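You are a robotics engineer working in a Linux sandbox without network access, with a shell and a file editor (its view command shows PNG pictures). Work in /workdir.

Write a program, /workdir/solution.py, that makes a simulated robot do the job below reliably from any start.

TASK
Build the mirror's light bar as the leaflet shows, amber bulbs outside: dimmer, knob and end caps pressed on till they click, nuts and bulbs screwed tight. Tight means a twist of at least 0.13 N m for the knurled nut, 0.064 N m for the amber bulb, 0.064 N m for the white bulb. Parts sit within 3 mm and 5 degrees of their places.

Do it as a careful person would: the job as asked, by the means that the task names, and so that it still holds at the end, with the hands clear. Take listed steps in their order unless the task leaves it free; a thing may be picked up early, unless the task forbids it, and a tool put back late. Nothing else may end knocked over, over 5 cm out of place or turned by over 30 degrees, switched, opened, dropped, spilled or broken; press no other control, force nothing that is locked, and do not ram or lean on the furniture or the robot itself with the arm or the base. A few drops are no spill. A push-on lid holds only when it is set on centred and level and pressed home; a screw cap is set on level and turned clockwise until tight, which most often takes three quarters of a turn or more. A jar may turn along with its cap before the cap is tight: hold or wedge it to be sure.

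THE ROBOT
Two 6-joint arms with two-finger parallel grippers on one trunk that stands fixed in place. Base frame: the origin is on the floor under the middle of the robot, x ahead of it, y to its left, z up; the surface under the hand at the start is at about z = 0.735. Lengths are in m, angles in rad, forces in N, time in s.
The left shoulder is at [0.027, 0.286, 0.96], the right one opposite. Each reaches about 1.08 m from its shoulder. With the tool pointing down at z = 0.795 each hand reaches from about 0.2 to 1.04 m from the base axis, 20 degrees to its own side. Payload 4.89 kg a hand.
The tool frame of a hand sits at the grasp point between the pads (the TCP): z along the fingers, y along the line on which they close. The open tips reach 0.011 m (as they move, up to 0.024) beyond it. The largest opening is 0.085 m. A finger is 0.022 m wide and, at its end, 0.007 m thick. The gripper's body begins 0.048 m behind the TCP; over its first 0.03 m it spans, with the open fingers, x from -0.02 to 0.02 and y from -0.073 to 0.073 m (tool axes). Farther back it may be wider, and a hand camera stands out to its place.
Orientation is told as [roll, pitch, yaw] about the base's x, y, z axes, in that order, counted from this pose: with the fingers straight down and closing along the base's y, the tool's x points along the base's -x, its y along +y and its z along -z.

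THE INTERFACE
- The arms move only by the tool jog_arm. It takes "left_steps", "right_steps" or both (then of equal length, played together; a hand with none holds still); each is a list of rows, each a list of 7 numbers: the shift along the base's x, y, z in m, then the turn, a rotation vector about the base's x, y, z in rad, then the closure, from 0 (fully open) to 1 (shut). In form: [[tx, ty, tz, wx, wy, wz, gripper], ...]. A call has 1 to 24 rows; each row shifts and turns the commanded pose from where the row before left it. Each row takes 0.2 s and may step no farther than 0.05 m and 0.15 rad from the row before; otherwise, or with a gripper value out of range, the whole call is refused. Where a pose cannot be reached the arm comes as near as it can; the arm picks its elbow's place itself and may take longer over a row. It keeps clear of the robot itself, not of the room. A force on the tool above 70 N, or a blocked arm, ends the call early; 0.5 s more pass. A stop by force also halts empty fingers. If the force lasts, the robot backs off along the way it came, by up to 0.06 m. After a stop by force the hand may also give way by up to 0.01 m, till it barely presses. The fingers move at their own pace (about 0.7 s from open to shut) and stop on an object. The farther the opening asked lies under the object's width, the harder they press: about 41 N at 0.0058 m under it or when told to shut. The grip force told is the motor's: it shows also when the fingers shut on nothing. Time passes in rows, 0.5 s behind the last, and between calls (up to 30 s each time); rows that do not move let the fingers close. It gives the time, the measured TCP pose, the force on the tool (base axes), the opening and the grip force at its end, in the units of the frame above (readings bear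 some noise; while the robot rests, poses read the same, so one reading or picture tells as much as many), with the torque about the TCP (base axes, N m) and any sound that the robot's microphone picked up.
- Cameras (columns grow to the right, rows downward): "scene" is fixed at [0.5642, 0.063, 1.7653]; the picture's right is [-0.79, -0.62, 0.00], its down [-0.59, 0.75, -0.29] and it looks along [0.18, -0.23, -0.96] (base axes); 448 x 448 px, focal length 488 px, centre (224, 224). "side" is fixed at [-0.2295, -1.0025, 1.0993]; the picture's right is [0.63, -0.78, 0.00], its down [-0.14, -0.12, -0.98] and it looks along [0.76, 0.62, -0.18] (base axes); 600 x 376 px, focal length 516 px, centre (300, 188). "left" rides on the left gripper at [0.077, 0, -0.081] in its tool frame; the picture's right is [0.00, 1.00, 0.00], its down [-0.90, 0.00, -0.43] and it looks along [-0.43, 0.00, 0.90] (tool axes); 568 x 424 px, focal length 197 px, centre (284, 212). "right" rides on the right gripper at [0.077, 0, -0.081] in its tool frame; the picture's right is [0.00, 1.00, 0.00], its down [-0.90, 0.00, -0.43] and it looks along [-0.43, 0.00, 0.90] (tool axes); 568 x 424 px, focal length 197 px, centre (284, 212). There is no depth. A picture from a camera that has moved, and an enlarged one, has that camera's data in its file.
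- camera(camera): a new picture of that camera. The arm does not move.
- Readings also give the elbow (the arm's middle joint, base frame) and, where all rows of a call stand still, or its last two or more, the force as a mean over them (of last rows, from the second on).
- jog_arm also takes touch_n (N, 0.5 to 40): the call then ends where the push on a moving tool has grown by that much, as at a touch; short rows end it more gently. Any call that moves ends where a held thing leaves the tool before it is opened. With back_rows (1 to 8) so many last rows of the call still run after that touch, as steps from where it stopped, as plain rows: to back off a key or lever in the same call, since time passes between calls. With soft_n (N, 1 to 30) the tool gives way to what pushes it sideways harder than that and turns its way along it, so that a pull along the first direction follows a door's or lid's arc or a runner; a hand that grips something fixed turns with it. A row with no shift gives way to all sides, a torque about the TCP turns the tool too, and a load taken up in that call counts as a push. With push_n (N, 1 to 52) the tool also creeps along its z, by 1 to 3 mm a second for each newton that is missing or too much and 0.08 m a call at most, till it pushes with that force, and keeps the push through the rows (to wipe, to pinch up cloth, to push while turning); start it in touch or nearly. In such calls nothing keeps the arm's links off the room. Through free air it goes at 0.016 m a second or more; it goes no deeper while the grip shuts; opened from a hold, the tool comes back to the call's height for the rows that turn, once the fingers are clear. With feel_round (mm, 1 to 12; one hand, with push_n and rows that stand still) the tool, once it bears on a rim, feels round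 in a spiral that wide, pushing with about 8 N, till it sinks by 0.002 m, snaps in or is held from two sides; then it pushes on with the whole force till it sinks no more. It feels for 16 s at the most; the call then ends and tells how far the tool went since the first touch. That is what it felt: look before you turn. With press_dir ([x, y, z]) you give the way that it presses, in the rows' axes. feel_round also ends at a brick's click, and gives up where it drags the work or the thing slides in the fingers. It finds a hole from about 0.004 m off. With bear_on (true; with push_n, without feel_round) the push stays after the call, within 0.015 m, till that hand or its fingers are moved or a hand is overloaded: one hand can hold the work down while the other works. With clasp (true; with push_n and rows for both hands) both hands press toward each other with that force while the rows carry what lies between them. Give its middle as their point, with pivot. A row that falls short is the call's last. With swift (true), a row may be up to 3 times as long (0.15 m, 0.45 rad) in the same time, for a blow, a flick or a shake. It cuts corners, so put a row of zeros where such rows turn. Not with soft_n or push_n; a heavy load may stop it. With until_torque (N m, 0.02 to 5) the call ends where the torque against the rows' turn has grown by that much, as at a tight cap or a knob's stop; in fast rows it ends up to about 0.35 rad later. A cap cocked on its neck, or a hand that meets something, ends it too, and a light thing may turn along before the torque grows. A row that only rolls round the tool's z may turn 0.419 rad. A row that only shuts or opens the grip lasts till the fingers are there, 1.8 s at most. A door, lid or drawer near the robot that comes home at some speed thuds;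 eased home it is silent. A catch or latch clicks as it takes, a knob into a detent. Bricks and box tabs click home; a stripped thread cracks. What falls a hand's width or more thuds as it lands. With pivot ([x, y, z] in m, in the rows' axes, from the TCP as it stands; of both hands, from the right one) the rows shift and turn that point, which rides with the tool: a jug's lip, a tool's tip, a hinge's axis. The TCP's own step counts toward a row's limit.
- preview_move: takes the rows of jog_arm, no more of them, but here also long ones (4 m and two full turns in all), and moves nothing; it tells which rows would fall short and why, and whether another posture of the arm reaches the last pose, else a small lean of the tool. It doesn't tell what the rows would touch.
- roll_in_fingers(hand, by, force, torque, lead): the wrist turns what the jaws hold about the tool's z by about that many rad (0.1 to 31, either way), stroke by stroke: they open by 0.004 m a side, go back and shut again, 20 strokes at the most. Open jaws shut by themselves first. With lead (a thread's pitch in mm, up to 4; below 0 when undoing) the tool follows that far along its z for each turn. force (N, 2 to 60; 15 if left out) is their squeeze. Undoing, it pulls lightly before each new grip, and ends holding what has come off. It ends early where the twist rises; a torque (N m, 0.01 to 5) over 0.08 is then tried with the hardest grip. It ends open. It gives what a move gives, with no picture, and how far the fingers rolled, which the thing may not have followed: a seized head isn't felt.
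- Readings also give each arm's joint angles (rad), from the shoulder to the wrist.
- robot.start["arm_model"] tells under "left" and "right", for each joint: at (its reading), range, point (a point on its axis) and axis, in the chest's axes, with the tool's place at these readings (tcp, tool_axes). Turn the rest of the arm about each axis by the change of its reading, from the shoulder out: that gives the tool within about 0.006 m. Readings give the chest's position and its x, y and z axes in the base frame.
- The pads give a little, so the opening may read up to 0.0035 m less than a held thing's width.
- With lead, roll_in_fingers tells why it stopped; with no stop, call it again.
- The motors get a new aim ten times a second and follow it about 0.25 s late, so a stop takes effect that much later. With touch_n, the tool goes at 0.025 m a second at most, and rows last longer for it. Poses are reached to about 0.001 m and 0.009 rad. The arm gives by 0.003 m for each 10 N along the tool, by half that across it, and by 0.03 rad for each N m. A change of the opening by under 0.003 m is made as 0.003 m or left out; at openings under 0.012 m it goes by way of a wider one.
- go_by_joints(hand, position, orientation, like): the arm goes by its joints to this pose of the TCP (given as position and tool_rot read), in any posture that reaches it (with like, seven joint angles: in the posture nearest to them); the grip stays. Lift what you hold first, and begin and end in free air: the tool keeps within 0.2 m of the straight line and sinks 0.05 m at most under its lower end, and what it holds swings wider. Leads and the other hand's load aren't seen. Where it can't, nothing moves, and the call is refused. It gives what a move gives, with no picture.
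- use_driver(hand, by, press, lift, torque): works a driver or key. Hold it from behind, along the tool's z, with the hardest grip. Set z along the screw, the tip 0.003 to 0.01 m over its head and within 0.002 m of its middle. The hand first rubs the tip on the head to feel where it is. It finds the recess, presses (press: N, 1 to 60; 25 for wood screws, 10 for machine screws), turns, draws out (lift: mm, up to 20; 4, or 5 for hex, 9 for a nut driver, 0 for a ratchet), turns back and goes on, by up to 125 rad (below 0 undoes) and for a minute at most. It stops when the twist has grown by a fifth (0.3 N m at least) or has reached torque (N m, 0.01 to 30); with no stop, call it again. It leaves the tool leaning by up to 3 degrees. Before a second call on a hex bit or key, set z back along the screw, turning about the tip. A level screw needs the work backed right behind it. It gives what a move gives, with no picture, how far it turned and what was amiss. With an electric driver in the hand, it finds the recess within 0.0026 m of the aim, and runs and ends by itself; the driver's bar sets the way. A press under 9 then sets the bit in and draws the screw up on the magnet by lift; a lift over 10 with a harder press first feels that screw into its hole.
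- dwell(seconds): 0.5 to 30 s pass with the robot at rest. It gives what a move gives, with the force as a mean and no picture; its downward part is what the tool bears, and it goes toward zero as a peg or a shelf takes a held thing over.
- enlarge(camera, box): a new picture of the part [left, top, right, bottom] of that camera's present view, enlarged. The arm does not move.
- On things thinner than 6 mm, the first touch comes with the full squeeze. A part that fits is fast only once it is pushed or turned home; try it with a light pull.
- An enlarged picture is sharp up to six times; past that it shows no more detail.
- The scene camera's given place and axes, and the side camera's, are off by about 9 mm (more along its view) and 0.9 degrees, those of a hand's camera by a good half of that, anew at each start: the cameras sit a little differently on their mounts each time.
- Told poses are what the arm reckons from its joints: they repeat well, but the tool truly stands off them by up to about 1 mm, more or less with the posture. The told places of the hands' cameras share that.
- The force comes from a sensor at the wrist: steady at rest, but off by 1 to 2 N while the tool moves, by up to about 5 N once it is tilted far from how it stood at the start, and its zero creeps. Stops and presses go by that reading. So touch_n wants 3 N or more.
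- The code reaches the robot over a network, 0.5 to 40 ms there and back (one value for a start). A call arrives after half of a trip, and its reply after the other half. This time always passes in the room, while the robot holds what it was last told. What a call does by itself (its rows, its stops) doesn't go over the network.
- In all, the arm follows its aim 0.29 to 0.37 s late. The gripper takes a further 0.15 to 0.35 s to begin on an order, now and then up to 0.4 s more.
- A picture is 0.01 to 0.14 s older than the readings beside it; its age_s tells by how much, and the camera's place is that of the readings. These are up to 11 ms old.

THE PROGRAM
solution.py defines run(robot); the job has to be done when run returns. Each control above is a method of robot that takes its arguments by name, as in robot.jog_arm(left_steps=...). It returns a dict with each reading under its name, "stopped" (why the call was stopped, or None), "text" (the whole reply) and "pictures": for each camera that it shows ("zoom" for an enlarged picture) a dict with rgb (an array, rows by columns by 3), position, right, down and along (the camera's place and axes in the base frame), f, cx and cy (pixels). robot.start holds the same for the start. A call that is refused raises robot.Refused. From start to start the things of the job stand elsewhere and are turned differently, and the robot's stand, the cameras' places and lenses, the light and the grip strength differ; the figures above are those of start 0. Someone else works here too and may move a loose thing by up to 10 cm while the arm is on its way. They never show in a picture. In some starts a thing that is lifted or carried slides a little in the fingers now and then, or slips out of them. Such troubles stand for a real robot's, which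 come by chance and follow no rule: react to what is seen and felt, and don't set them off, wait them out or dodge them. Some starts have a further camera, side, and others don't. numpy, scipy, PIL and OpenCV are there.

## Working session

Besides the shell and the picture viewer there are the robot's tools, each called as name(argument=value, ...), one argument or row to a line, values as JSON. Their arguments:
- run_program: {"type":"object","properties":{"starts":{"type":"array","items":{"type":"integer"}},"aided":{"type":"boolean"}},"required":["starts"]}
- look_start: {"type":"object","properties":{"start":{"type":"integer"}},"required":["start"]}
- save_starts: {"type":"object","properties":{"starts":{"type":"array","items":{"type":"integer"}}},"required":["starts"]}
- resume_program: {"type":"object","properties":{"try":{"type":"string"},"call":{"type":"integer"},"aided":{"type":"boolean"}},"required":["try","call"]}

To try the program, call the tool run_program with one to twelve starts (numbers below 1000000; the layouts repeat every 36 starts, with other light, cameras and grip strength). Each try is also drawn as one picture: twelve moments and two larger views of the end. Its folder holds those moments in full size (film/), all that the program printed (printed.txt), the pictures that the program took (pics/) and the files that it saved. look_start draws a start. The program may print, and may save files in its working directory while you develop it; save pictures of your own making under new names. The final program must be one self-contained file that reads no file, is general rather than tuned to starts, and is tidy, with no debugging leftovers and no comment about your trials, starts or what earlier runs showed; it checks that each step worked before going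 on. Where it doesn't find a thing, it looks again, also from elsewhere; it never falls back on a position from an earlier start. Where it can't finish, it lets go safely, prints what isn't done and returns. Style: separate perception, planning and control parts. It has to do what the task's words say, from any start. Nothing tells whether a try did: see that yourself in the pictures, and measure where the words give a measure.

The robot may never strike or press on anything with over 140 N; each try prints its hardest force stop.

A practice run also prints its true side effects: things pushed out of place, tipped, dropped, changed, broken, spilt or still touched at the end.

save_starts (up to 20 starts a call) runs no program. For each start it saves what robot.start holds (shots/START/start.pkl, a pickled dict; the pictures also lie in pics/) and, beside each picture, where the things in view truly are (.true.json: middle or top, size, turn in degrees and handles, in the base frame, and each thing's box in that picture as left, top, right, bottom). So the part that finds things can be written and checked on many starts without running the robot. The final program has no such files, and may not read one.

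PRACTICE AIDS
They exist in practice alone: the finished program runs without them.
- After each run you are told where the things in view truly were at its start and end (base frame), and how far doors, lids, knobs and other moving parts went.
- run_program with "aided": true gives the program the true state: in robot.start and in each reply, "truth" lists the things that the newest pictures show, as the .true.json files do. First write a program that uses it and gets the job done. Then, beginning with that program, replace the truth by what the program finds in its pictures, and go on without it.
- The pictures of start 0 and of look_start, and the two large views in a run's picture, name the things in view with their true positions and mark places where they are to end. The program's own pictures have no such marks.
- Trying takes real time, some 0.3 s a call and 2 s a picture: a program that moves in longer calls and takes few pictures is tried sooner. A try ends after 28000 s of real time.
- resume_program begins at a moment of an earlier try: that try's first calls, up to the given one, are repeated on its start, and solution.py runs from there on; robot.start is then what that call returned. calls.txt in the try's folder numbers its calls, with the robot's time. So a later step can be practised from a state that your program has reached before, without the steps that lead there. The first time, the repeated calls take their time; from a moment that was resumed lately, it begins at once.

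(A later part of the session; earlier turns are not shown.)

```bash
cd /workdir && ls && wc -l src/* && cat build.sh && cat src/00_base.py src/10_shapes.py src/11_kit.py
```

```text
__pycache__
build.sh
pics
runs
shots
solution.py
src
start0
tmp
   85 src/00_base.py
  132 src/10_shapes.py
   99 src/11_kit.py
  171 src/20_view.py
  131 src/22_find.py
   89 src/40_arm.py
   75 src/42_space.py
   86 src/60_hand.py
  868 total
#!/bin/bash
# usage: build.sh [main file]
cd /workdir; cat src/[0-8]*.py ${1:-src/90_main.py} > solution.py; python3 -m py_compile solution.py && wc -l solution.py
"""Build the mirror's light bar with two arms.

The file has four parts: the kit's geometry, perception, planning and control; the job's steps come last.
Lengths are in metres, angles in radians, poses are 4 x 4 matrices in the robot's base frame.
"""
import copy
import itertools
from dataclasses import dataclass, field
from functools import cached_property, lru_cache

import cv2
import numpy as np
from scipy.optimize import least_squares
from scipy.spatial import ConvexHull
from scipy.spatial.transform import Rotation

MM = 0.001
DEG = np.pi / 180
TABLE = 0.735
EX, EY, UP = np.eye(3)
DOWN = np.diag([-1.0, 1.0, -1.0])
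HANDS = ("right", "left")


class Setback(Exception):
    """A step did not work, but may be tried again."""


def unit(v):
    v = np.asarray(v, float)
    return v / np.maximum(np.linalg.norm(v, axis=-1, keepdims=True), 1e-12)


def turn(vector):
    return Rotation.from_rotvec(vector).as_matrix()


def turn_vector(matrix):
    return Rotation.from_matrix(matrix[:3, :3]).as_rotvec()


def pose(position=(0, 0, 0), axes=None):
    T = np.eye(4)
    T[:3, 3] = position
    if axes is not None:
        T[:3, :3] = axes
    return T


def nudge(x):
    """The pose of a shift x[:3] and a turn x[3:6]."""
    return pose(x[:3], turn(x[3:6]))


def inverse(T):
    return pose(-T[:3, :3].T @ T[:3, 3], T[:3, :3].T)


def apply(T, points):
    """Points moved by a pose; with a stack of poses, one set of points for each."""
    return np.asarray(points) @ T[..., :3, :3].swapaxes(-1, -2) + (T[:3, 3] if T.ndim == 2 else T[..., None, :3, 3])


def shifted(T, shift):
    """A pose, or a stack of poses, moved without turning."""
    T = np.array(T)
    T[..., :3, 3] += shift
    return T


def heading(vector):
    return np.arctan2(vector[1], vector[0])


def angle_between(a, b):
    return np.arccos(np.clip(unit(a) @ unit(b), -1, 1))


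def gap(A, B):
    """Distance between the origins of two poses."""
    return np.linalg.norm(A[:3, 3] - B[:3, 3])


def ramp(value, low, high):
    return np.clip((value - low) / (high - low), 0, 1)


# ======================================================================================================================
# GEOMETRY: the parts of the kit and the gripper, as convex pieces
# ======================================================================================================================

def circle(radius, z, x=0.0, y=0.0, count=40):
    a = np.linspace(0, 2 * np.pi, count, endpoint=False)
    return np.c_[x + radius * np.cos(a), y + radius * np.sin(a), np.full(count, z)] * MM


def lathe(profile, x=0.0, y=0.0, count=40):
    """Points of a turned piece, from (radius, height) pairs in mm."""
    return np.vstack([circle(r, z, x, y, count) for r, z in profile])


def block(xs, ys, zs, bevel=0.0):
    """Corners of a box with bevelled edges, from its spans in mm."""
    spans = np.array([xs, ys, zs], float)
    middle, half = spans.mean(1), np.abs(spans[:, 1] - spans[:, 0]) / 2
    signs = np.array(list(itertools.product((-1, 1), repeat=3)))
    return np.vstack([middle + signs * (half - bevel * (1 - axis)) for axis in np.eye(3)]) * MM


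def rod(a, b, radius):
    """Points of a round rod between two points in mm."""
    a, b = np.array(a) * MM, np.array(b) * MM
    side = unit(np.cross(b - a, UP))
    ring = circle(radius, 0, count=12) @ np.array([side, np.cross(unit(b - a), side), unit(b - a)])
    return np.vstack([a + ring, b + ring])


def resample(points, pixels, step):
    """Evenly spaced points, and their outward normals in the picture, along a closed convex outline."""
    edges = np.roll(pixels, -1, 0) - pixels
    lengths = np.linalg.norm(edges, axis=1)
    run = np.r_[0, np.cumsum(lengths)]
    at = np.linspace(0, run[-1], int(np.clip(run[-1] / step, 8, 400)), endpoint=False)
    k = np.clip(np.searchsorted(run, at, side="right") - 1, 0, len(points) - 1)
    share = ((at - run[k]) / np.maximum(lengths[k], 1e-9))[:, None]
    normals = unit(edges[k][:, ::-1] * (1, -1))
    normals *= np.sign(np.sum(normals * (pixels[k] - pixels.mean(0)), 1, keepdims=True))
    return points[k] + share * (np.roll(points, -1, 0)[k] - points[k]), normals


def skin(points, spacing):
    """Points about `spacing` apart all over the surface of a convex piece, its corners among them."""
    hull = ConvexHull(points)
    cloud = [points[hull.vertices]]
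    for triangle in points[hull.simplices]:
        n = int(np.linalg.norm(triangle - np.roll(triangle, 1, 0), axis=1).max() / spacing * 2) + 1
        cloud.append(np.array([(i, j, n - i - j) for i in range(n + 1) for j in range(n + 1 - i)]) @ triangle / n)
    cloud = np.vstack(cloud)
    return cloud[np.unique(np.round(cloud / spacing), axis=0, return_index=True)[1]]


class Solid:
    """A convex piece. Its tone tells whether it looks inkier (1) or paler (-1) than what is behind it; 0: neither."""

    def __init__(self, points, tone=1):
        hull = ConvexHull(points)
        self.points = points[hull.vertices]
        self.planes = np.unique(hull.equations.round(6), axis=0)
        self.tone = tone

    def moved(self, T, tone=None):
        other = copy.copy(self)
        other.points, other.planes = apply(T, self.points), self.planes @ inverse(T)
        other.tone = self.tone if tone is None else tone
        return other

    def top(self, xy):
        """The height of the upper surface over some places within its footprint."""
        roof = self.planes[self.planes[:, 2] > 0.05]
        return (-(xy @ roof[:, :2].T + roof[:, 3]) / roof[:, 2]).min(1)

    def outline(self, project, step):
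        pixels = project(self.points)
        order = cv2.convexHull(pixels.astype(np.float32), returnPoints=False)[:, 0]
        return resample(self.points[order], pixels[order], step)

    def entry(self, eye, points, margin):
        """Where the rays from the eye (0) through the points (1) enter the piece; infinite where they miss it."""
        outside = self.planes[:, :3] @ eye + self.planes[:, 3] - margin
        rate = (points - eye) @ self.planes[:, :3].T
        at = -outside / np.where(np.abs(rate) < 1e-12, 1e-12, rate)
        enter = np.where(rate < 0, at, 0).max(1)
        leave = np.where(rate >= 0, at, np.inf).min(1)
        return np.where(enter < leave, enter, np.inf)


class Bore:
    """What one sees through a row of round openings in a piece, the outermost first."""

    def __init__(self, piece, rims, tone=1):
        self.piece, self.rims, self.tone = piece, rims, tone

    def outline(self, project, step):
        rings = [project(rim) for rim in self.rims]
        points, normals = [], []
        for i, rim in enumerate(self.rims):
            p, n = resample(rim, rings[i], step)
            pixels, keep = project(p), np.ones(len(p), bool)
            for other in rings[:i] + rings[i + 1:]:
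                edges, to = np.roll(other, -1, 0) - other, pixels[:, None] - other
                side = edges[:, 0] * to[..., 1] - edges[:, 1] * to[..., 0]
                keep &= (side > 0).all(1) | (side < 0).all(1)
            points.append(p[keep])
            normals.append(n[keep])
        return np.vstack(points), np.vstack(normals)

    def faces(self, eye):
        rim = self.rims[0]
        return unit(np.cross(rim[1] - rim[0], rim[2] - rim[1])) @ unit(eye - rim.mean(0)) > 0.2


@dataclass
class Shape:
    solids: list
    bores: list = field(default_factory=list)

    @cached_property
    def points(self):
        return np.vstack([solid.points for solid in self.solids])

    @cached_property
    def skin(self):
        return np.vstack([skin(solid.points, 0.008) for solid in self.solids])

    def at(self, T, tone=None):
        """The solids of the shape at a pose."""
        return [solid.moved(T, tone) for solid in self.solids]


# The rail's frame: x along it, z up from its underside. The kit's sizes are in mm.
SOCKETS = (-142.5, -47.5, 47.5, 142.5)
STUDS = (-95.0, 95.0)
CAP_PLACES = (-197.5, 197.5)
BASE_TOP, COVER_HEIGHT, SOCKET_TOP = 15.0, 26.0, 70.0
COVER_TOP = BASE_TOP + COVER_HEIGHT
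RACK_HOLES = (-120.0, -40.0, 40.0, 120.0)
RACK_TOP = 25.0
GLOBE, BULB_TIP = 22.0, 60.0
BULB_LEAN = 16.4 * DEG


def rail_shape():
    solids, bores = [Solid(block((-207, 207), (-30, 30), (0, BASE_TOP), 0.5), -1)], []
    for x in SOCKETS:
        solids.append(Solid(lathe([(13.5, BASE_TOP), (13.5, 66), (11.5, SOCKET_TOP)], x, count=28), -1))
        bores.append(Bore(solids[-1], [circle(8.25, SOCKET_TOP, x), circle(7.3, 65, x)]))
    solids += [Solid(lathe([(2.5, BASE_TOP), (2.5, 52)], x, count=8), 0) for x in STUDS]
    solids += [Solid(lathe([(1.75, BASE_TOP), (1.75, 21.8), (0.8, 23)], x, count=12)) for x in (-13, 13)]
    solids += [Solid(lathe([(3, BASE_TOP), (3, 24.7), (1.8, 26)], x, y, 12)) for x in CAP_PLACES for y in (-17, 17)]
    solids += [Solid(rod((side * 45, y, BASE_TOP + 1), (side * 128, y, BASE_TOP + 1), 1))
               for side in (-1, 1) for y in (-19, 19)]
    return Shape(solids, bores)


def cover_shape():
    body = Solid(block((-188, 188), (-29, 29), (0, COVER_HEIGHT), 0.3), 0)
    holes = [(x, 14.4) for x in SOCKETS] + [(x, 3.6) for x in STUDS] + [(0, 4.3)]
    return Shape([body], [Bore(body, [circle(r, COVER_HEIGHT, x), circle(r, COVER_HEIGHT - 3, x)]) for x, r in holes])


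def rack_shape():
    body = Solid(block((-150, 150), (-22.5, 22.5), (0, RACK_TOP), 0.3))
    return Shape([body], [Bore(body, [circle(7.6, RACK_TOP, x)]) for x in RACK_HOLES])


def ring_shape(profile, bore):
    body = Solid(lathe(profile))
    return Shape([body], [Bore(body, [circle(r, z) for r, z in bore], -1)])


def bulb_shape(tone):
    """The origin is the globe's middle; the screw base points along -z."""
    globe = [(GLOBE * np.cos(a), GLOBE * np.sin(a)) for a in np.linspace(-35, 89, 12) * DEG]
    neck = [(18, -12.7), (14, -20.5), (11.2, -29), (10, -39)]
    return Shape([Solid(lathe(globe, count=28), tone)]
                 + [Solid(lathe(neck[i:i + 2], count=20), -1) for i in range(3)]
                 + [Solid(lathe([(7, -39), (7, 5 - BULB_TIP), (2.5, -BULB_TIP)], count=16), 0)])


SHAPES = {
    "rail": rail_shape(),
    "cover": cover_shape(),
    "rack": rack_shape(),
    "dimmer": Shape([Solid(block((-22, 22), (-15, 15), (0, 18), 0.7)),
                     Solid(lathe([(3, 18), (3, 39), (2, 40)], count=12), -1)]),
    "nut": Shape([Solid(lathe([(9.4, 0), (9.4, 12), (8, 14.5), (5, 16.2), (0.5, 16.8)]))]),
    "knob": Shape([Solid(lathe([(12, 0), (12, 14.5), (10.5, 16)]))]),
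    "cap": Shape([Solid(block((-29, 29), (-8.5, 8.5), (0, 28), 1.5))]),
    "rosette": ring_shape([(23, 0), (23, 6.8), (20, 9.3), (14.6, 10)], [(14.6, 10), (14.6, 0)]),
    "sleeve": Shape([Solid(lathe([(17.5, 0), (17.5, 22)]))]),
    "amber bulb": bulb_shape(1),
    "white bulb": bulb_shape(-1),
}

FULL_OPENING = 0.085


def finger_reach(opening):
    """How far the finger tips stand beyond the TCP."""
    return np.sqrt(0.0575 ** 2 - (0.037 - (FULL_OPENING - opening) / 2) ** 2) - 0.033


def gripper_pieces(opening):
    """Convex point sets in the tool's frame: the two pads, the fingers' links, the body, the camera and the wrist."""
    w, tip = opening / 2 / MM, finger_reach(opening) / MM

    def prism(outline, half, side=1):
        return np.array([(x, side * y, z) for y, z in outline for x in (-half, half)]) * MM

    knuckle = (57 + 0.24 * w, -66 - 0.5 * w)
    pad = [(w, tip), (w + 7, tip), (w + 12, tip - 37.5), (w, tip - 37.5)]
    link = [(w + 3, tip - 37.5), (w + 12, tip - 36), (w + 31, tip - 47), (knuckle[0] + 5, knuckle[1] - 5), (20, -90)]
    lever = [(w + 2, tip - 44), (w + 13, tip - 44), (20, -82), (7, -74)]
    return ([prism(pad, 11, side) for side in (-1, 1)]
            + [prism(link, 14, side) for side in (-1, 1)] + [prism(lever, 19.5, side) for side in (-1, 1)]
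            + [block((-20, 20), (-22, 22), (-95, -62)),
               block((-57, -20), (-18, 18), (-112, -73)),
               block((30, 104), (-8, 8), (-130, -100)),
               block((63, 105), (-17, 17), (-122, -82)),
               lathe([(30, -72), (39, -90), (40, -190)], count=16)])


@lru_cache(maxsize=None)
def gripper_skin(opening):
    pieces = gripper_pieces(opening)
    return np.vstack([skin(points, spacing * MM) for points, spacing in zip(pieces, [5] * 2 + [10] * 4 + [14] * 5)])
```

```bash
cd /workdir && cat src/20_view.py src/22_find.py
```

```text
# ======================================================================================================================
# PERCEPTION
# ======================================================================================================================

CAMERA_ON_TOOL = pose((0.077, 0, -0.0817), Rotation.from_matrix(
    np.array([[0, 1, 0], [-0.9026, 0, -0.4305], [-0.4305, 0, 0.9026]]).T).as_matrix())


class View:
    """A picture of a hand's camera, with the hand's pose. `mounts` holds each camera's pose on its tool."""

    def __init__(self, picture, hand, tool, opening, mounts):
        self.rgb = np.ascontiguousarray(picture["rgb"])
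        self.f = float(picture["f"])
        self.centre = np.array([picture["cx"], picture["cy"]], float) - 0.5
        self.hand, self.tool, self.opening, self.mounts = hand, tool, opening, mounts
        self.size = np.array(self.rgb.shape[1::-1])
        self.smooth = cv2.GaussianBlur(self.rgb.astype(np.float32), (0, 0), 0.8)
        self.ink = -np.log(self.smooth.min(2) + 40)
        self.clear = self.beside_gripper()

    def beside_gripper(self):
        """A mask of the pixels that the gripper surely leaves free."""
        margin = 0.008 if self.mounts[self.hand] is CAMERA_ON_TOOL else 0.0012
        hidden = np.zeros(self.rgb.shape[:2], np.uint8)
        for points in gripper_pieces(self.opening)[:7]:
            grown = (points[:, None] + margin * np.vstack([np.eye(3), -np.eye(3)])).reshape(-1, 3)
            self.paint(hidden, apply(self.tool, grown), 1)
        return 1 - hidden

    @property
    def camera(self):
        return self.tool @ self.mounts[self.hand]

    def pixels(self, in_camera):
        return self.centre + self.f * in_camera[..., :2] / np.maximum(in_camera[..., 2:], 0.005)

    def project(self, points):
        return self.pixels(apply(inverse(self.camera), points))

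    def on_plane(self, pixels, z):
        rays = np.concatenate([(pixels - self.centre) / self.f, np.ones_like(pixels[..., :1])], -1)
        rays = rays @ self.camera[:3, :3].T
        return self.camera[:3, 3] + rays * (z - self.camera[2, 3]) / np.minimum(rays[..., 2:], -1e-3)

    def scale(self, point):
        """Pixels for each metre at a point."""
        return self.f / max(apply(inverse(self.camera), point)[2], 0.02)

    def sample(self, image, pixels, nearest=False):
        return cv2.remap(image, pixels[..., 0].astype(np.float32), pixels[..., 1].astype(np.float32),
                         cv2.INTER_NEAREST if nearest else cv2.INTER_LINEAR, borderMode=cv2.BORDER_CONSTANT)

    def paint(self, image, points, value):
        """Fill the outline of a convex set of points."""
        hull = cv2.convexHull(np.clip(self.project(points), -2e4, 2e4).astype(np.float32))
        cv2.fillConvexPoly(image, np.round(hull * 16).astype(np.int32), value, shift=4)


@dataclass
class Edges:
    """Points of a shape's outline, with where the picture shows them."""
    points: np.ndarray
    normals: np.ndarray
    found: np.ndarray
    tried: int


def visible_outline(view, shape, to_camera, blockers):
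    """Points, normals and tones of the outlines of a shape that nothing hides."""
    def project(points):
        return view.pixels(apply(to_camera, points))

    eye = inverse(to_camera)[:3, 3]
    rows = [np.zeros((0, 6))]
    for piece in shape.solids + shape.bores:
        is_bore = isinstance(piece, Bore)
        if not piece.tone or (is_bore and not piece.faces(eye)):
            continue
        if not is_bore and apply(to_camera, piece.points)[:, 2].min() < 0.01:
            continue
        points, normals = piece.outline(project, 3.0)
        keep = np.all((project(points) > 2) & (project(points) < view.size - 3), 1)
        for other in shape.solids + blockers:
            if not keep.any():
                break
            if other is not piece and not (is_bore and other is piece.piece):
                limit = np.inf if other.tone == piece.tone and not is_bore else 0.997
                keep[keep] = ~(other.entry(eye, points[keep], 0.0002) < limit)
        rows.append(np.c_[points, normals, np.full(len(points), piece.tone)][keep])
    rows = np.vstack(rows)
    return rows[:, :3], rows[:, 3:5], rows[:, 5]


def find_edges(view, shape, to_camera, reach, blockers=(), in_hand=False):
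    """Search the picture across a shape's outline, up to `reach` to either side."""
    points, normals, tones = visible_outline(view, shape, to_camera, list(blockers))
    if not len(points):
        return Edges(points, normals, np.zeros((0, 2)), 0)
    in_camera = apply(to_camera, points)
    pixels = view.pixels(in_camera)
    widths = np.maximum(reach * view.f / in_camera[:, 2], 2.5)[:, None]
    offsets = np.arange(-np.ceil(widths.max()) - 2, np.ceil(widths.max()) + 2.1, 0.5)
    line = pixels[:, None] + offsets[:, None] * normals[:, None]
    along = normals[:, None, ::-1] * (1, -1)
    ink = sum(view.sample(view.ink, line + k * along) for k in (-1, 0, 1)) / 3
    free = view.sample(np.ones_like(view.clear) if in_hand else view.clear, line, nearest=True) > 0
    free &= np.all((line > 1) & (line < view.size - 2), 2)
    drop = (ink[:, :-4] - ink[:, 4:]) * tones[:, None] * (free[:, :-4] & free[:, 4:])
    offsets = offsets[2:-2]
    peaks = (drop >= np.roll(drop, 1, 1)) & (drop >= np.roll(drop, -1, 1)) & (np.abs(offsets) <= widths)
    merit = np.sqrt(np.maximum(drop, 0)) * peaks * (1 - 0.5 * (offsets / widths) ** 2)
    best = np.clip(merit.argmax(1), 1, len(offsets) - 2)
    rows = np.arange(len(points))
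    before, top, after = drop[rows, best - 1], drop[rows, best], drop[rows, best + 1]
    offset = offsets[best] + 0.25 * (before - after) / np.minimum(before - 2 * top + after, -1e-6)
    seen = free[:, free.shape[1] // 2]
    good = seen & (top > 0.045) & (merit[rows, best] > 0)
    return Edges(points[good], normals[good], (pixels + offset[:, None] * normals)[good], int(seen.sum()))


@dataclass
class Sighting:
    """A shape in a view; `to_camera` gives its pose in the camera's frame for the numbers being fitted."""
    view: View
    shape: Shape
    to_camera: callable
    blockers: tuple = ()
    in_hand: bool = False


@dataclass
class Fit:
    x: np.ndarray
    support: float
    count: int
    spread: np.ndarray


def fit_edges(sightings, sigmas, reaches):
    """Find the numbers, near zero within their sigmas, that lay the shapes' outlines on the pictures' edges."""
    sigmas = np.asarray(sigmas, float)
    x, normal = np.zeros(len(sigmas)), np.eye(len(sigmas))
    for reach in reaches:
        edges = [find_edges(s.view, s.shape, s.to_camera(x * sigmas), reach, s.blockers, s.in_hand) for s in sightings]
        tried = sum(e.tried for e in edges)
        if sum(len(e.points) for e in edges) < 8:
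            return Fit(x * sigmas, 0.0, 0, sigmas)
        scales = np.concatenate([s.view.f / apply(s.to_camera(x * sigmas), e.points)[:, 2]
                                 for s, e in zip(sightings, edges)])

        def misses(x):
            return np.concatenate([
                np.sum((s.view.pixels(apply(s.to_camera(x * sigmas), e.points)) - e.found) * e.normals, 1)
                for s, e in zip(sightings, edges)])

        noise = np.hypot(0.7, 0.0002 * scales)
        miss = misses(x)
        jacobian = np.array([(misses(x + 1e-3 * axis) - miss) * 1e3 for axis in np.eye(len(x))]).T
        step = np.zeros(len(x))
        for width in np.geomspace(0.7, 0.2, 6):
            weight = 1 / (1 + ((miss + jacobian @ step) / np.maximum(width * reach * scales, 0.6)) ** 2) ** 2
            weight /= 4 * noise ** 2
            normal = jacobian.T @ (weight[:, None] * jacobian) + np.eye(len(x))
            step = -np.linalg.solve(normal, jacobian.T @ (weight * miss) + x)
        x = x + step
    close = np.abs(misses(x)) < np.hypot(1.0, 0.0004 * scales)
    return Fit(x * sigmas, close.sum() / max(tried, 1), int(close.sum()),
               np.sqrt(np.diag(np.linalg.inv(normal))) * sigmas)


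class Grid:
    """A patch of the bench in square cells, rows along x and columns along y."""

    def __init__(self, low, high, cell=0.002):
        self.low, self.cell = np.array(low[:2], float), cell
        xs, ys = (np.arange(a, b, cell) for a, b in zip(low[:2], high[:2]))
        self.xy = np.stack(np.meshgrid(xs, ys, indexing="ij"), -1)
        self.shape = self.xy.shape[:2]

    def index(self, points):
        cells = np.round((np.asarray(points)[..., :2] - self.low) / self.cell).astype(int)
        return tuple(np.clip(cells[..., k], 0, self.shape[k] - 1) for k in (0, 1))

    def pixels(self, view, z):
        return view.project(np.dstack([self.xy, np.full(self.shape, z)]))

    def footprint(self, points):
        mask = np.zeros(self.shape, np.uint8)
        hull = cv2.convexHull(((points[:, 1::-1] - self.low[::-1]) / self.cell).astype(np.float32))
        cv2.fillConvexPoly(mask, np.round(hull * 16).astype(np.int32), 1, shift=4)
        return mask > 0

    def kernel(self, test, reach):
        """An averaging filter over the cells, at (x, y) in mm from its middle, that pass the test."""
        span = np.arange(-int(reach * MM / self.cell) - 1, int(reach * MM / self.cell) + 2) * self.cell / MM
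        mask = test(*np.meshgrid(span, span, indexing="ij")).astype(np.float32)
        return mask / mask.sum()

    def annulus(self, inner, outer):
        return self.kernel(lambda x, y: (np.hypot(x, y) >= inner) & (np.hypot(x, y) <= outer), outer)

    def peaks(self, score, least, apart, count):
        """Cells where a score has its highest local tops."""
        size = 2 * int(apart / self.cell) + 1
        cells = np.argwhere((score >= cv2.dilate(score, np.ones((size, size)))) & (score > least))
        return [tuple(c) for c in sorted(cells, key=lambda c: -score[tuple(c)])[:count]]


BENCH = Grid((0.36, -0.9), (1.26, 0.6))


def correlate(image, kernel):
    return cv2.filter2D(image, -1, kernel[:, :], borderType=cv2.BORDER_REPLICATE)


def flat(xy, yaw=0.0, height=0.0):
    return pose((xy[0], xy[1], TABLE + height), turn(UP * yaw))


# For the long parts: the places and the height of their holes, and the radii of a hole's core and of its rim.
HOLE_ROWS = {"rail": (SOCKETS, SOCKET_TOP - 1, 5, (9.5, 12)),
             "cover": (SOCKETS, COVER_HEIGHT - 1, 11, (17, 23)),
             "rack": (RACK_HOLES, RACK_TOP, 5, (10, 16))}


def hole_contrast(view, kind, grid):
    """How much each cell looks like one of a long part's dark holes."""
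    _, height, core, rim = HOLE_ROWS[kind]
    pixels = grid.pixels(view, TABLE + height * MM)
    ink, seen = view.sample(view.ink, pixels), view.sample(view.clear, pixels, nearest=True)
    ring = correlate(ink, grid.annulus(*rim))
    uneven = np.sqrt(np.maximum(correlate(ink * ink, grid.annulus(*rim)) - ring ** 2, 0))
    return (correlate(ink, grid.annulus(0, core)) - ring - 0.7 * uneven) * cv2.erode(seen, np.ones((11, 11)))


def hole_rows(view, kind):
    """Guesses (contrast, pose) at a long part, from a row of four dark holes in one picture."""
    places = HOLE_ROWS[kind][0]
    score = hole_contrast(view, kind, BENCH)
    loose = cv2.dilate(score, np.ones((3, 3)))
    guesses = []
    for a, b in itertools.combinations([BENCH.xy[spot] for spot in BENCH.peaks(score, 0.15, 0.012, 40)], 2):
        if abs(np.linalg.norm(b - a) / ((places[-1] - places[0]) * MM) - 1) < 0.06:
            contrasts = loose[BENCH.index(a + np.linspace(0, 1, 4)[:, None] * (b - a))]
            if contrasts.min() > 0.15:
                yaw = heading((b - a) * np.sign((b - a)[1]))
                guesses.append((contrasts.min() + contrasts.mean(), flat((a + b) / 2, yaw)))
    return guesses


def fit_on_bench(views, shape, guess, reaches, sigmas=(0.01, 0.01, 0.0003, 1e-5, 1e-5, 0.1), blockers=()):
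    """Refine a pose, in turns about the base's axes. Gives the pose and the fit."""
    def placed(x):
        return pose(guess[:3, 3] + x[:3], turn(x[3:]) @ guess[:3, :3])

    fit = fit_edges([Sighting(v, shape, lambda x, back=inverse(v.camera): back @ placed(x), blockers) for v in views],
                    sigmas, np.array(reaches) * MM)
    return placed(fit.x), fit


def find_long_part(views, kind):
    """The pose of the rail, the cover or the rack, or None."""
    guesses = sorted(((*g, view) for view in views for g in hole_rows(view, kind)), key=lambda g: -g[0])
    for _, guess, view in guesses[:6]:
        place, fit = fit_on_bench([view], SHAPES[kind], guess, (6, 3, 2, 1.5), (0.01, 0.01, 0.005, 0.01, 0.01, 0.05))
        if fit.support > 0.55:
            return flat(place[:2, 3], heading(place[:, 0]))
    return None


def socket_sightings(view, rail):
    """Pairs of a socket's mouth on the rail and the pixel where a dark hole shows near its expected place."""
    for x in SOCKETS:
        mouth = np.array([x, 0, SOCKET_TOP - 1]) * MM
        near = Grid(apply(rail, mouth) - 0.036, apply(rail, mouth) + 0.036, 0.001)
        for spot in near.peaks(hole_contrast(view, "rail", near), 0.2, 0.1, 1):
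            yield mouth, view.project(np.r_[near.xy[spot], TABLE + mouth[2]])


def calibrate_mount(views, rail):
    """Fit a camera's pose on its tool together with the rail's pose: first to the sockets' mouths, then to all edges."""
    mount = views[0].mounts[views[0].hand]
    sigmas = np.array([0.006] * 3 + [0.01] * 3 + [0.01, 0.01, 0.0002, 0.02])
    mouths = [(view, *pair) for view in views for pair in socket_sightings(view, rail)]

    def placed(x):
        return pose(rail[:3, 3] + x[6:9], turn(UP * x[9]) @ rail[:3, :3])

    def to_camera(x, view):
        return inverse(view.tool @ mount @ nudge(x)) @ placed(x)

    def misses(x):
        return np.concatenate([x] + [(view.pixels(apply(to_camera(x * sigmas, view), mouth)) - pixel) / 2
                                     for view, mouth, pixel in mouths])

    rough = least_squares(misses, np.zeros(len(sigmas)), loss="soft_l1").x * sigmas
    fit = fit_edges([Sighting(view, SHAPES["rail"], lambda x, v=view: to_camera(rough + x, v)) for view in views],
                    sigmas, np.array([4, 3, 2, 1.5, 1.2]) * MM)
    return mount @ nudge(rough + fit.x), placed(rough + fit.x), fit
```

```bash
cd /workdir && cat src/40_arm.py src/42_space.py src/60_hand.py; cat tmp/dev.py tmp/m_collect.py tmp/truth.py
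```

```text
# ======================================================================================================================
# PLANNING
# ======================================================================================================================

def tool_axes(yaw, tilt=0.0):
    """The tool's axes when it points down, turned by yaw, then tilted about its closing line (camera up: positive)."""
    return turn(UP * yaw) @ DOWN @ turn(EY * tilt)


class Arm:
    """Kinematics of one arm in its usual posture (elbow up). The left arm is the mirror image of the right one."""

    def __init__(self, start, hand):
        model = start["arm_model"][hand]
        self.mirror = np.array([1.0, 1.0 if hand == "right" else -1.0, 1.0])
        base, shoulder, _, elbow, wrist, bend, flange = np.array(model["point"])
        across, tcp = unit(model["axis"][1]), np.array(model["tcp"])
        self.base = base + start["chest position"]
        self.upper, self.fore = (np.linalg.norm(np.cross(b - a, across)) for a, b in ((shoulder, elbow), (elbow, wrist)))
        self.offset = abs((bend - base) @ across)
        self.link = abs((flange - bend) @ unit(model["axis"][5]))
        self.tool = abs((tcp - bend) @ unit(model["tool_axes"][2]))
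        self.limits = np.delete(np.array(model["range"]), 2, 0) + np.array([[0.15, -0.1]] * 5 + [[0.08, -0.08]])
        self.limits[4] = 0.4, np.pi - 0.4

    def wrist(self, tools):
        """For tool poses of any leading shape: the wrist's centre, the base's angle and the axes of the wrist's links."""
        z = tools[..., :3, 2] * self.mirror
        centre = (tools[..., :3, 3] - self.base) * self.mirror - self.tool * z
        swing = np.arctan2(centre[..., 1], centre[..., 0]) - np.arcsin(
            np.minimum(self.offset / np.hypot(centre[..., 0], centre[..., 1]), 1))
        across = np.stack([-np.sin(swing), np.cos(swing), 0 * swing], -1)
        return centre, swing, across, unit(np.cross(z, across))

    def wrist_skin(self, tools):
        """Points on the underside of the wrist's links."""
        centre, _, across, link = self.wrist(tools)
        middles = np.stack([centre - a * self.link * link - b * self.offset * across
                            for a, b in ((0, 0), (0.5, 0), (1, 0), (1, 0.5), (1, 1))], -2)
        around = 0.055 * unit(np.vstack([circle(1, 0, count=4), circle(1, -1, count=4), -UP]))
        return ((self.base + self.mirror * middles)[..., None, :] + around).reshape(*tools.shape[:-2], -1, 3)

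    def solve(self, tools):
        """Joint angles for tool poses of any leading shape; NaN where a pose is out of reach."""
        x, z = tools[..., :3, 0] * self.mirror, tools[..., :3, 2] * self.mirror
        centre, swing, across, link = self.wrist(tools)
        with np.errstate(invalid="ignore"):
            ahead = np.cross(across, UP)
            wrist = centre - self.link * link
            out, high = np.sum(wrist * ahead, -1), wrist[..., 2]
            elbow = np.arccos((out ** 2 + high ** 2 - self.upper ** 2 - self.fore ** 2) / (2 * self.upper * self.fore))
            lift = np.arctan2(out, high) - np.arctan2(self.fore * np.sin(elbow), self.upper + self.fore * np.cos(elbow))
            dip = np.arctan2(-link[..., 2], np.sum(link * ahead, -1))
            spin = np.arctan2(-np.sum(x * np.cross(z, link), -1), -np.sum(x * link, -1))
            joints = np.stack([swing, lift, elbow, lift + elbow - dip, np.arccos(np.sum(z * across, -1)), spin], -1)
            inside = np.all((joints >= self.limits[:, 0]) & (joints <= self.limits[:, 1]), -1)
        return np.where(inside[..., None], joints, np.nan)

    def reaches(self, tools):
        return np.isfinite(self.solve(tools)[..., 0])

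    def forward(self, joints):
        """The tool's pose at some joint angles."""
        swing, lift, elbow, wrist, bend, spin = joints
        ahead = np.array([np.cos(swing), np.sin(swing), 0])
        across = np.cross(UP, ahead)
        at_elbow = self.upper * (np.sin(lift) * ahead + np.cos(lift) * UP)
        at_wrist = at_elbow + self.fore * (np.sin(lift + elbow) * ahead + np.cos(lift + elbow) * UP)
        dip = lift + elbow - wrist
        link = np.cos(dip) * ahead - np.sin(dip) * UP
        centre = at_wrist + self.offset * across + self.link * link
        z = np.cos(bend) * across + np.sin(bend) * np.cross(across, link)
        x = -np.cos(spin) * link - np.sin(spin) * np.cross(z, link)
        x, z = x * self.mirror, z * self.mirror
        return pose(self.base + self.mirror * centre + self.tool * z, np.c_[x, np.cross(z, x), z])

    def sweep(self, start, goal, pace=1.0):
        """Tool poses along the straight way in joint space, at most `pace` times a row's step apart."""
        count = 2
        while True:
            shares = np.linspace(0, 1, count + 1)[1:, None]
            tools = [self.forward(q) for q in np.vstack([start, start + shares * (goal - start)])]
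            worst = max(max(gap(a, b) / 0.045, np.linalg.norm(turn_vector(b @ inverse(a))) / 0.14)
                        for a, b in zip(tools, tools[1:]))
            if worst <= pace:
                return tools[1:]
            count = int(count * worst / pace) + 1


class Space:
    """How far any point is from the bench and from what stands on it, given a map of heights."""
    LEVELS = np.r_[np.arange(0, 48, 2), np.arange(48, 80, 4), np.arange(80, 140, 10), np.arange(140, 361, 20)] * MM

    def __init__(self, heights):
        self.heights = heights
        layers = [np.full(BENCH.shape, 0.3, np.float32)]
        for level, rise in zip(self.LEVELS, np.diff(self.LEVELS, prepend=-0.002)):
            beside = cv2.distanceTransform((heights <= max(level - rise / 2, 0)).astype(np.uint8), cv2.DIST_L2, 5)
            layers.append(np.minimum((beside - 0.5) * BENCH.cell, layers[-1] + rise, dtype=np.float32))
        self.layers = np.stack(layers[1:], -1)

    def distance(self, points, bench_weight=1.0):
        """The distance from the bench itself counts `bench_weight` times: it is known best."""
        z = points[..., 2] - TABLE
        level = np.interp(z, self.LEVELS, np.arange(len(self.LEVELS)))
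        below = np.minimum(level.astype(int), len(self.LEVELS) - 2)
        i, j = BENCH.index(points)
        low, high = self.layers[i, j, below], self.layers[i, j, below + 1]
        return np.minimum(low + (level - below) * (high - low) + np.maximum(z - self.LEVELS[-1], 0), bench_weight * z)

    def clearance(self, arm, tools, body, bench_weight=1.0):
        """For a stack of tool poses, the least distance of the wrist and of a body (points in the tool's frame)."""
        parts = np.array_split(tools, len(tools) // 200 + 1)
        return np.concatenate([self.distance(np.concatenate([apply(part, body), arm.wrist_skin(part)], 1),
                                             bench_weight).min(1) for part in parts])


def raised(arm, tool, height):
    """A tool pose lifted to a height, and drawn toward the arm's base as far as its reach needs."""
    inward = unit((arm.base - tool[:3, 3]) * (1, 1, 0))
    for drawn in np.arange(0, 0.3, 0.01):
        lifted = shifted(tool, UP * max(height - tool[2, 3], 0) + drawn * inward)
        if arm.reaches(lifted):
            return lifted
    return tool


def plan_route(arm, space, joints, goal, body):
    """Tool poses along the lowest clear way from some joint angles to a goal; a pose comes twice at each corner."""
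    start, end = arm.forward(joints), arm.solve(goal)
    if np.isnan(end[0]):
        raise Setback("a place is out of reach")
    ends = space.clearance(arm, np.array([start, goal]), body)
    routes = []
    for height in min(start[2, 3], goal[2, 3]) + np.array([0, 0.03, 0.06, 0.09, 0.13, 0.18, 0.25, 0.33]):
        corners = [arm.solve(raised(arm, tool, height)) for tool in (start, goal) if tool[2, 3] < height - 0.005]
        corners = [joints] + [q for q in corners if np.isfinite(q[0])] + [end]
        route = [tool for a, b in zip(corners, corners[1:]) for tool in arm.sweep(a, b) + [arm.forward(b)]]
        fine = np.array([tool for a, b in zip(corners, corners[1:]) for tool in arm.sweep(a, b, 0.3)])
        wanted = np.minimum.reduce([np.full(len(fine), 0.022)] + [
            near - 0.003 + 0.3 * np.linalg.norm(fine[:, :2, 3] - tool[:2, 3], axis=1)
            for near, tool in zip(ends, (start, goal))])
        routes.append(((space.clearance(arm, fine, body) - wanted).min(), route))
        if routes[-1][0] >= 0:
            return route
    spare, route = max(routes, key=lambda r: r[0])
    if spare < -0.015:
        raise Setback("no clear way leads there")
    return route


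def viewpoint(arm, space, target, choices, distance):
    """The first clear tool pose in reach, with one of the given axes, whose camera has the target in free view."""
    line = np.array([-np.sin(0.27), 0, np.cos(0.27)])
    inward = unit((arm.base - target) * (1, 1, 0))
    tools = np.array([pose(target + share * distance * inward - axes @ (CAMERA_ON_TOOL[:3, 3] + distance * line), axes)
                      for share in (0, 0.15, 0.3, 0.45, 0.6) for axes in choices])
    seen = np.array([apply(inverse(tool @ CAMERA_ON_TOOL), target) for tool in tools])
    across, down = seen[:, 0] / seen[:, 2], seen[:, 1] / seen[:, 2]
    tools = tools[arm.reaches(tools) & (np.abs(across) < 0.7) & (down > -0.65) & (down < 0.15)]
    tools = tools[space.clearance(arm, tools, gripper_skin(FULL_OPENING)) > 0.015] if len(tools) else tools
    return tools[0] if len(tools) else None


# ======================================================================================================================
# CONTROL
# ======================================================================================================================

WIDE_BOX = [95, 36, 473, 318]


class Link:
    """The robot, with its newest readings and what is known of its cameras' mounts."""

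    def __init__(self, robot):
        self.robot, self.reply = robot, robot.start
        self.mounts = {name: CAMERA_ON_TOOL for name in HANDS}

    def move(self, control, **arguments):
        """Work a control. Gives the reason for an early stop, or None."""
        try:
            self.reply = getattr(self.robot, control)(**arguments)
        except self.robot.Refused as refusal:
            raise Setback(f"the robot refused {control}: {refusal}") from None
        return self.reply["stopped"]


class Hand:
    """One arm with its gripper and its camera."""

    def __init__(self, link, name):
        self.link, self.name = link, name
        self.arm = Arm(link.robot.start, name)
        self.side = 1 if name == "left" else -1
        self.asked = FULL_OPENING
        self.load = np.zeros((0, 3))

    def reading(self, what):
        return np.array(self.link.reply[f"{self.name}_{what}"], float)

    @property
    def tool(self):
        return pose(self.reading("position"), Rotation.from_euler("xyz", self.reading("tool_rot")).as_matrix() @ DOWN)

    @property
    def opening(self):
        return float(self.reading("opening"))

    def jog(self, tools, **options):
        """Pass through tool poses, a row for each. Gives the reason for an early stop, or None."""
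        path, closure = [self.tool, *tools], float(np.clip(1 - self.asked / FULL_OPENING, 0, 1))
        rows = [[*map(float, b[:3, 3] - a[:3, 3]), *map(float, turn_vector(b @ inverse(a))), closure]
                for a, b in zip(path, path[1:])]
        for first in range(0, len(rows), 24):
            if stop := self.link.move("jog_arm", **{f"{self.name}_steps": rows[first:first + 24]}, **options):
                return stop
        return None

    def stay(self, rows, **options):
        return self.jog([self.tool] * rows, **options)

    def line(self, goal, step=0.015, **options):
        start = self.tool
        shift, twist = goal[:3, 3] - start[:3, 3], turn_vector(goal @ inverse(start))
        count = int(max(np.linalg.norm(shift) / step, np.linalg.norm(twist) / 0.1)) + 1
        return self.jog([pose(start[:3, 3] + share * shift, turn(share * twist) @ start[:3, :3])
                         for share in np.r_[np.linspace(0, 1, count + 1)[1:], 1]], **options)

    def travel(self, goal, space):
        body = np.vstack([gripper_skin(round(self.opening, 3)), self.load])
        route = plan_route(self.arm, space, np.delete(self.reading("joint angles"), 2), goal, body)
        if stop := self.jog(route + [goal]):
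            raise Setback(f"the {self.name} arm was stopped on its way: {stop}")

    def park(self, space):
        place = pose((0.42, self.side * 0.57, 1.08), DOWN)
        if gap(self.tool, place) > 0.03:
            self.travel(place, space)

    def set_opening(self, opening):
        opening = min(opening, FULL_OPENING)
        if opening != self.asked:
            self.asked = opening
            self.stay(2)

    def look(self, box=WIDE_BOX):
        picture = self.link.robot.enlarge(camera=self.name, box=box)["pictures"]["zoom"]
        return View(picture, self.name, self.tool, self.opening, self.link.mounts)
import glob,json,pickle,sys,os
from PIL import Image
for _f in sorted(glob.glob('/workdir/src/[0-8]*.py')): exec(compile(open(_f).read(),_f,'exec'))
np.set_printoptions(precision=4,suppress=True,linewidth=170)
TOOL_DOWN=np.diag([-1.,1,-1])
def toolof(st,h): return pose(st[h+'_position'],Rotation.from_euler('xyz',st[h+'_tool_rot']).as_matrix()@TOOL_DOWN)
def loadpic(f):
    p=json.load(open(f[:-4]+'.json')); p['rgb']=np.array(Image.open(f).convert('RGB')); return p
def camtool(p): return pose(p['position'],Rotation.from_matrix(np.array([p['right'],p['down'],p['along']]).T).as_matrix())@inverse(CAMERA_ON_TOOL)
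def draw(view,items,scale=1,img=None,col=(255,0,255)):
    im=cv2.resize(view.rgb,None,fx=scale,fy=scale,interpolation=cv2.INTER_CUBIC) if img is None else img
    for shape,T in items:
        tc=inverse(view.camera)@T
        P,n,t=visible_outline(view,shape,tc,[])
        for q in view.pixels(apply(tc,P)):
            q=np.round((q+0.5)*scale-0.5).astype(int)
            if 0<=q[0]<im.shape[1] and 0<=q[1]<im.shape[0]: im[q[1],q[0]]=col
    return im
def grid(ims,nc,out='/workdir/tmp/g1.png',sc=1):
    H=max(i.shape[0] for i in ims);W=max(i.shape[1] for i in ims); nr=(len(ims)+nc-1)//nc
    o=np.zeros((nr*H,nc*W,3),np.uint8)
    for k,i in enumerate(ims):
        if i.ndim==2: i=np.dstack([i]*3)
        o[k//nc*H:k//nc*H+i.shape[0],k%nc*W:k%nc*W+i.shape[1]]=i
    if sc!=1: o=cv2.resize(o,None,fx=sc,fy=sc,interpolation=cv2.INTER_AREA)
    Image.fromarray(o).save(out)
sys.path.insert(0,'/workdir/tmp')
from truth import truth
import time

import pickle
def run(robot):
    link=Link(robot); H={n:Hand(link,n) for n in HANDS}; D=[]
    space=Space(np.full(BENCH.shape,0.11,np.float32))
    def see(h,T,tag):
        H['left' if h.name=='right' else 'right'].park(space)
        h.travel(T,space); v=h.look(); D.append((tag,v)); return v
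    near={'right':[(0.63,-0.55),(0.65,-0.27)],'left':[(0.65,-0.02),(0.63,0.26)]}
    for n in HANDS:
        for xy in near[n]: see(H[n],pose((*xy,1.04),DOWN),'near')
    rail=find_long_part([v for t,v in D],'rail')
    for n in HANDS[::-1]:
        h=H[n]
        for dy in (0.36,0.12):
            see(h,raised(h.arm,pose((rail[0,3]+0.02,rail[1,3]+h.side*dy,1.04),tool_axes(0,-0.2)),1.04),'far')
        for along,axes in ((0.07,tool_axes(1.5)),(0.1,tool_axes(0)),(0.07,tool_axes(-1.5)),(0.05,turn(-h.side*EX*0.4)@tool_axes(0,-0.2))):
            T=viewpoint(h.arm,space,apply(rail,(h.side*along,0,0.04)),[axes],0.25)
            if T is None: print('none',n,along); continue
            see(h,T,'cal')
        m,rail,fit=calibrate_mount([v for t,v in D if v.hand==n],rail); link.mounts[n]=m
        print(n,round(fit.support,2),fit.count,rail[:2,3].round(4),round(heading(rail[:,0])/DEG,2))
    pickle.dump(dict(mounts=link.mounts,rail=rail,views=[(t,v.hand,v.tool,v.opening,dict(rgb=v.rgb,f=v.f,cx=v.centre[0]+.5,cy=v.centre[1]+.5)) for t,v in D]),open('D.pkl','wb'))
import json,pickle,glob
def truth(s):
    T={}
    for f in glob.glob(f'/workdir/shots/{s}/pics/*.true.json'):
        for t in json.load(open(f))['things']:
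            T[(t['name'],tuple(t['centre']))]=t
    return list(T.values())
```

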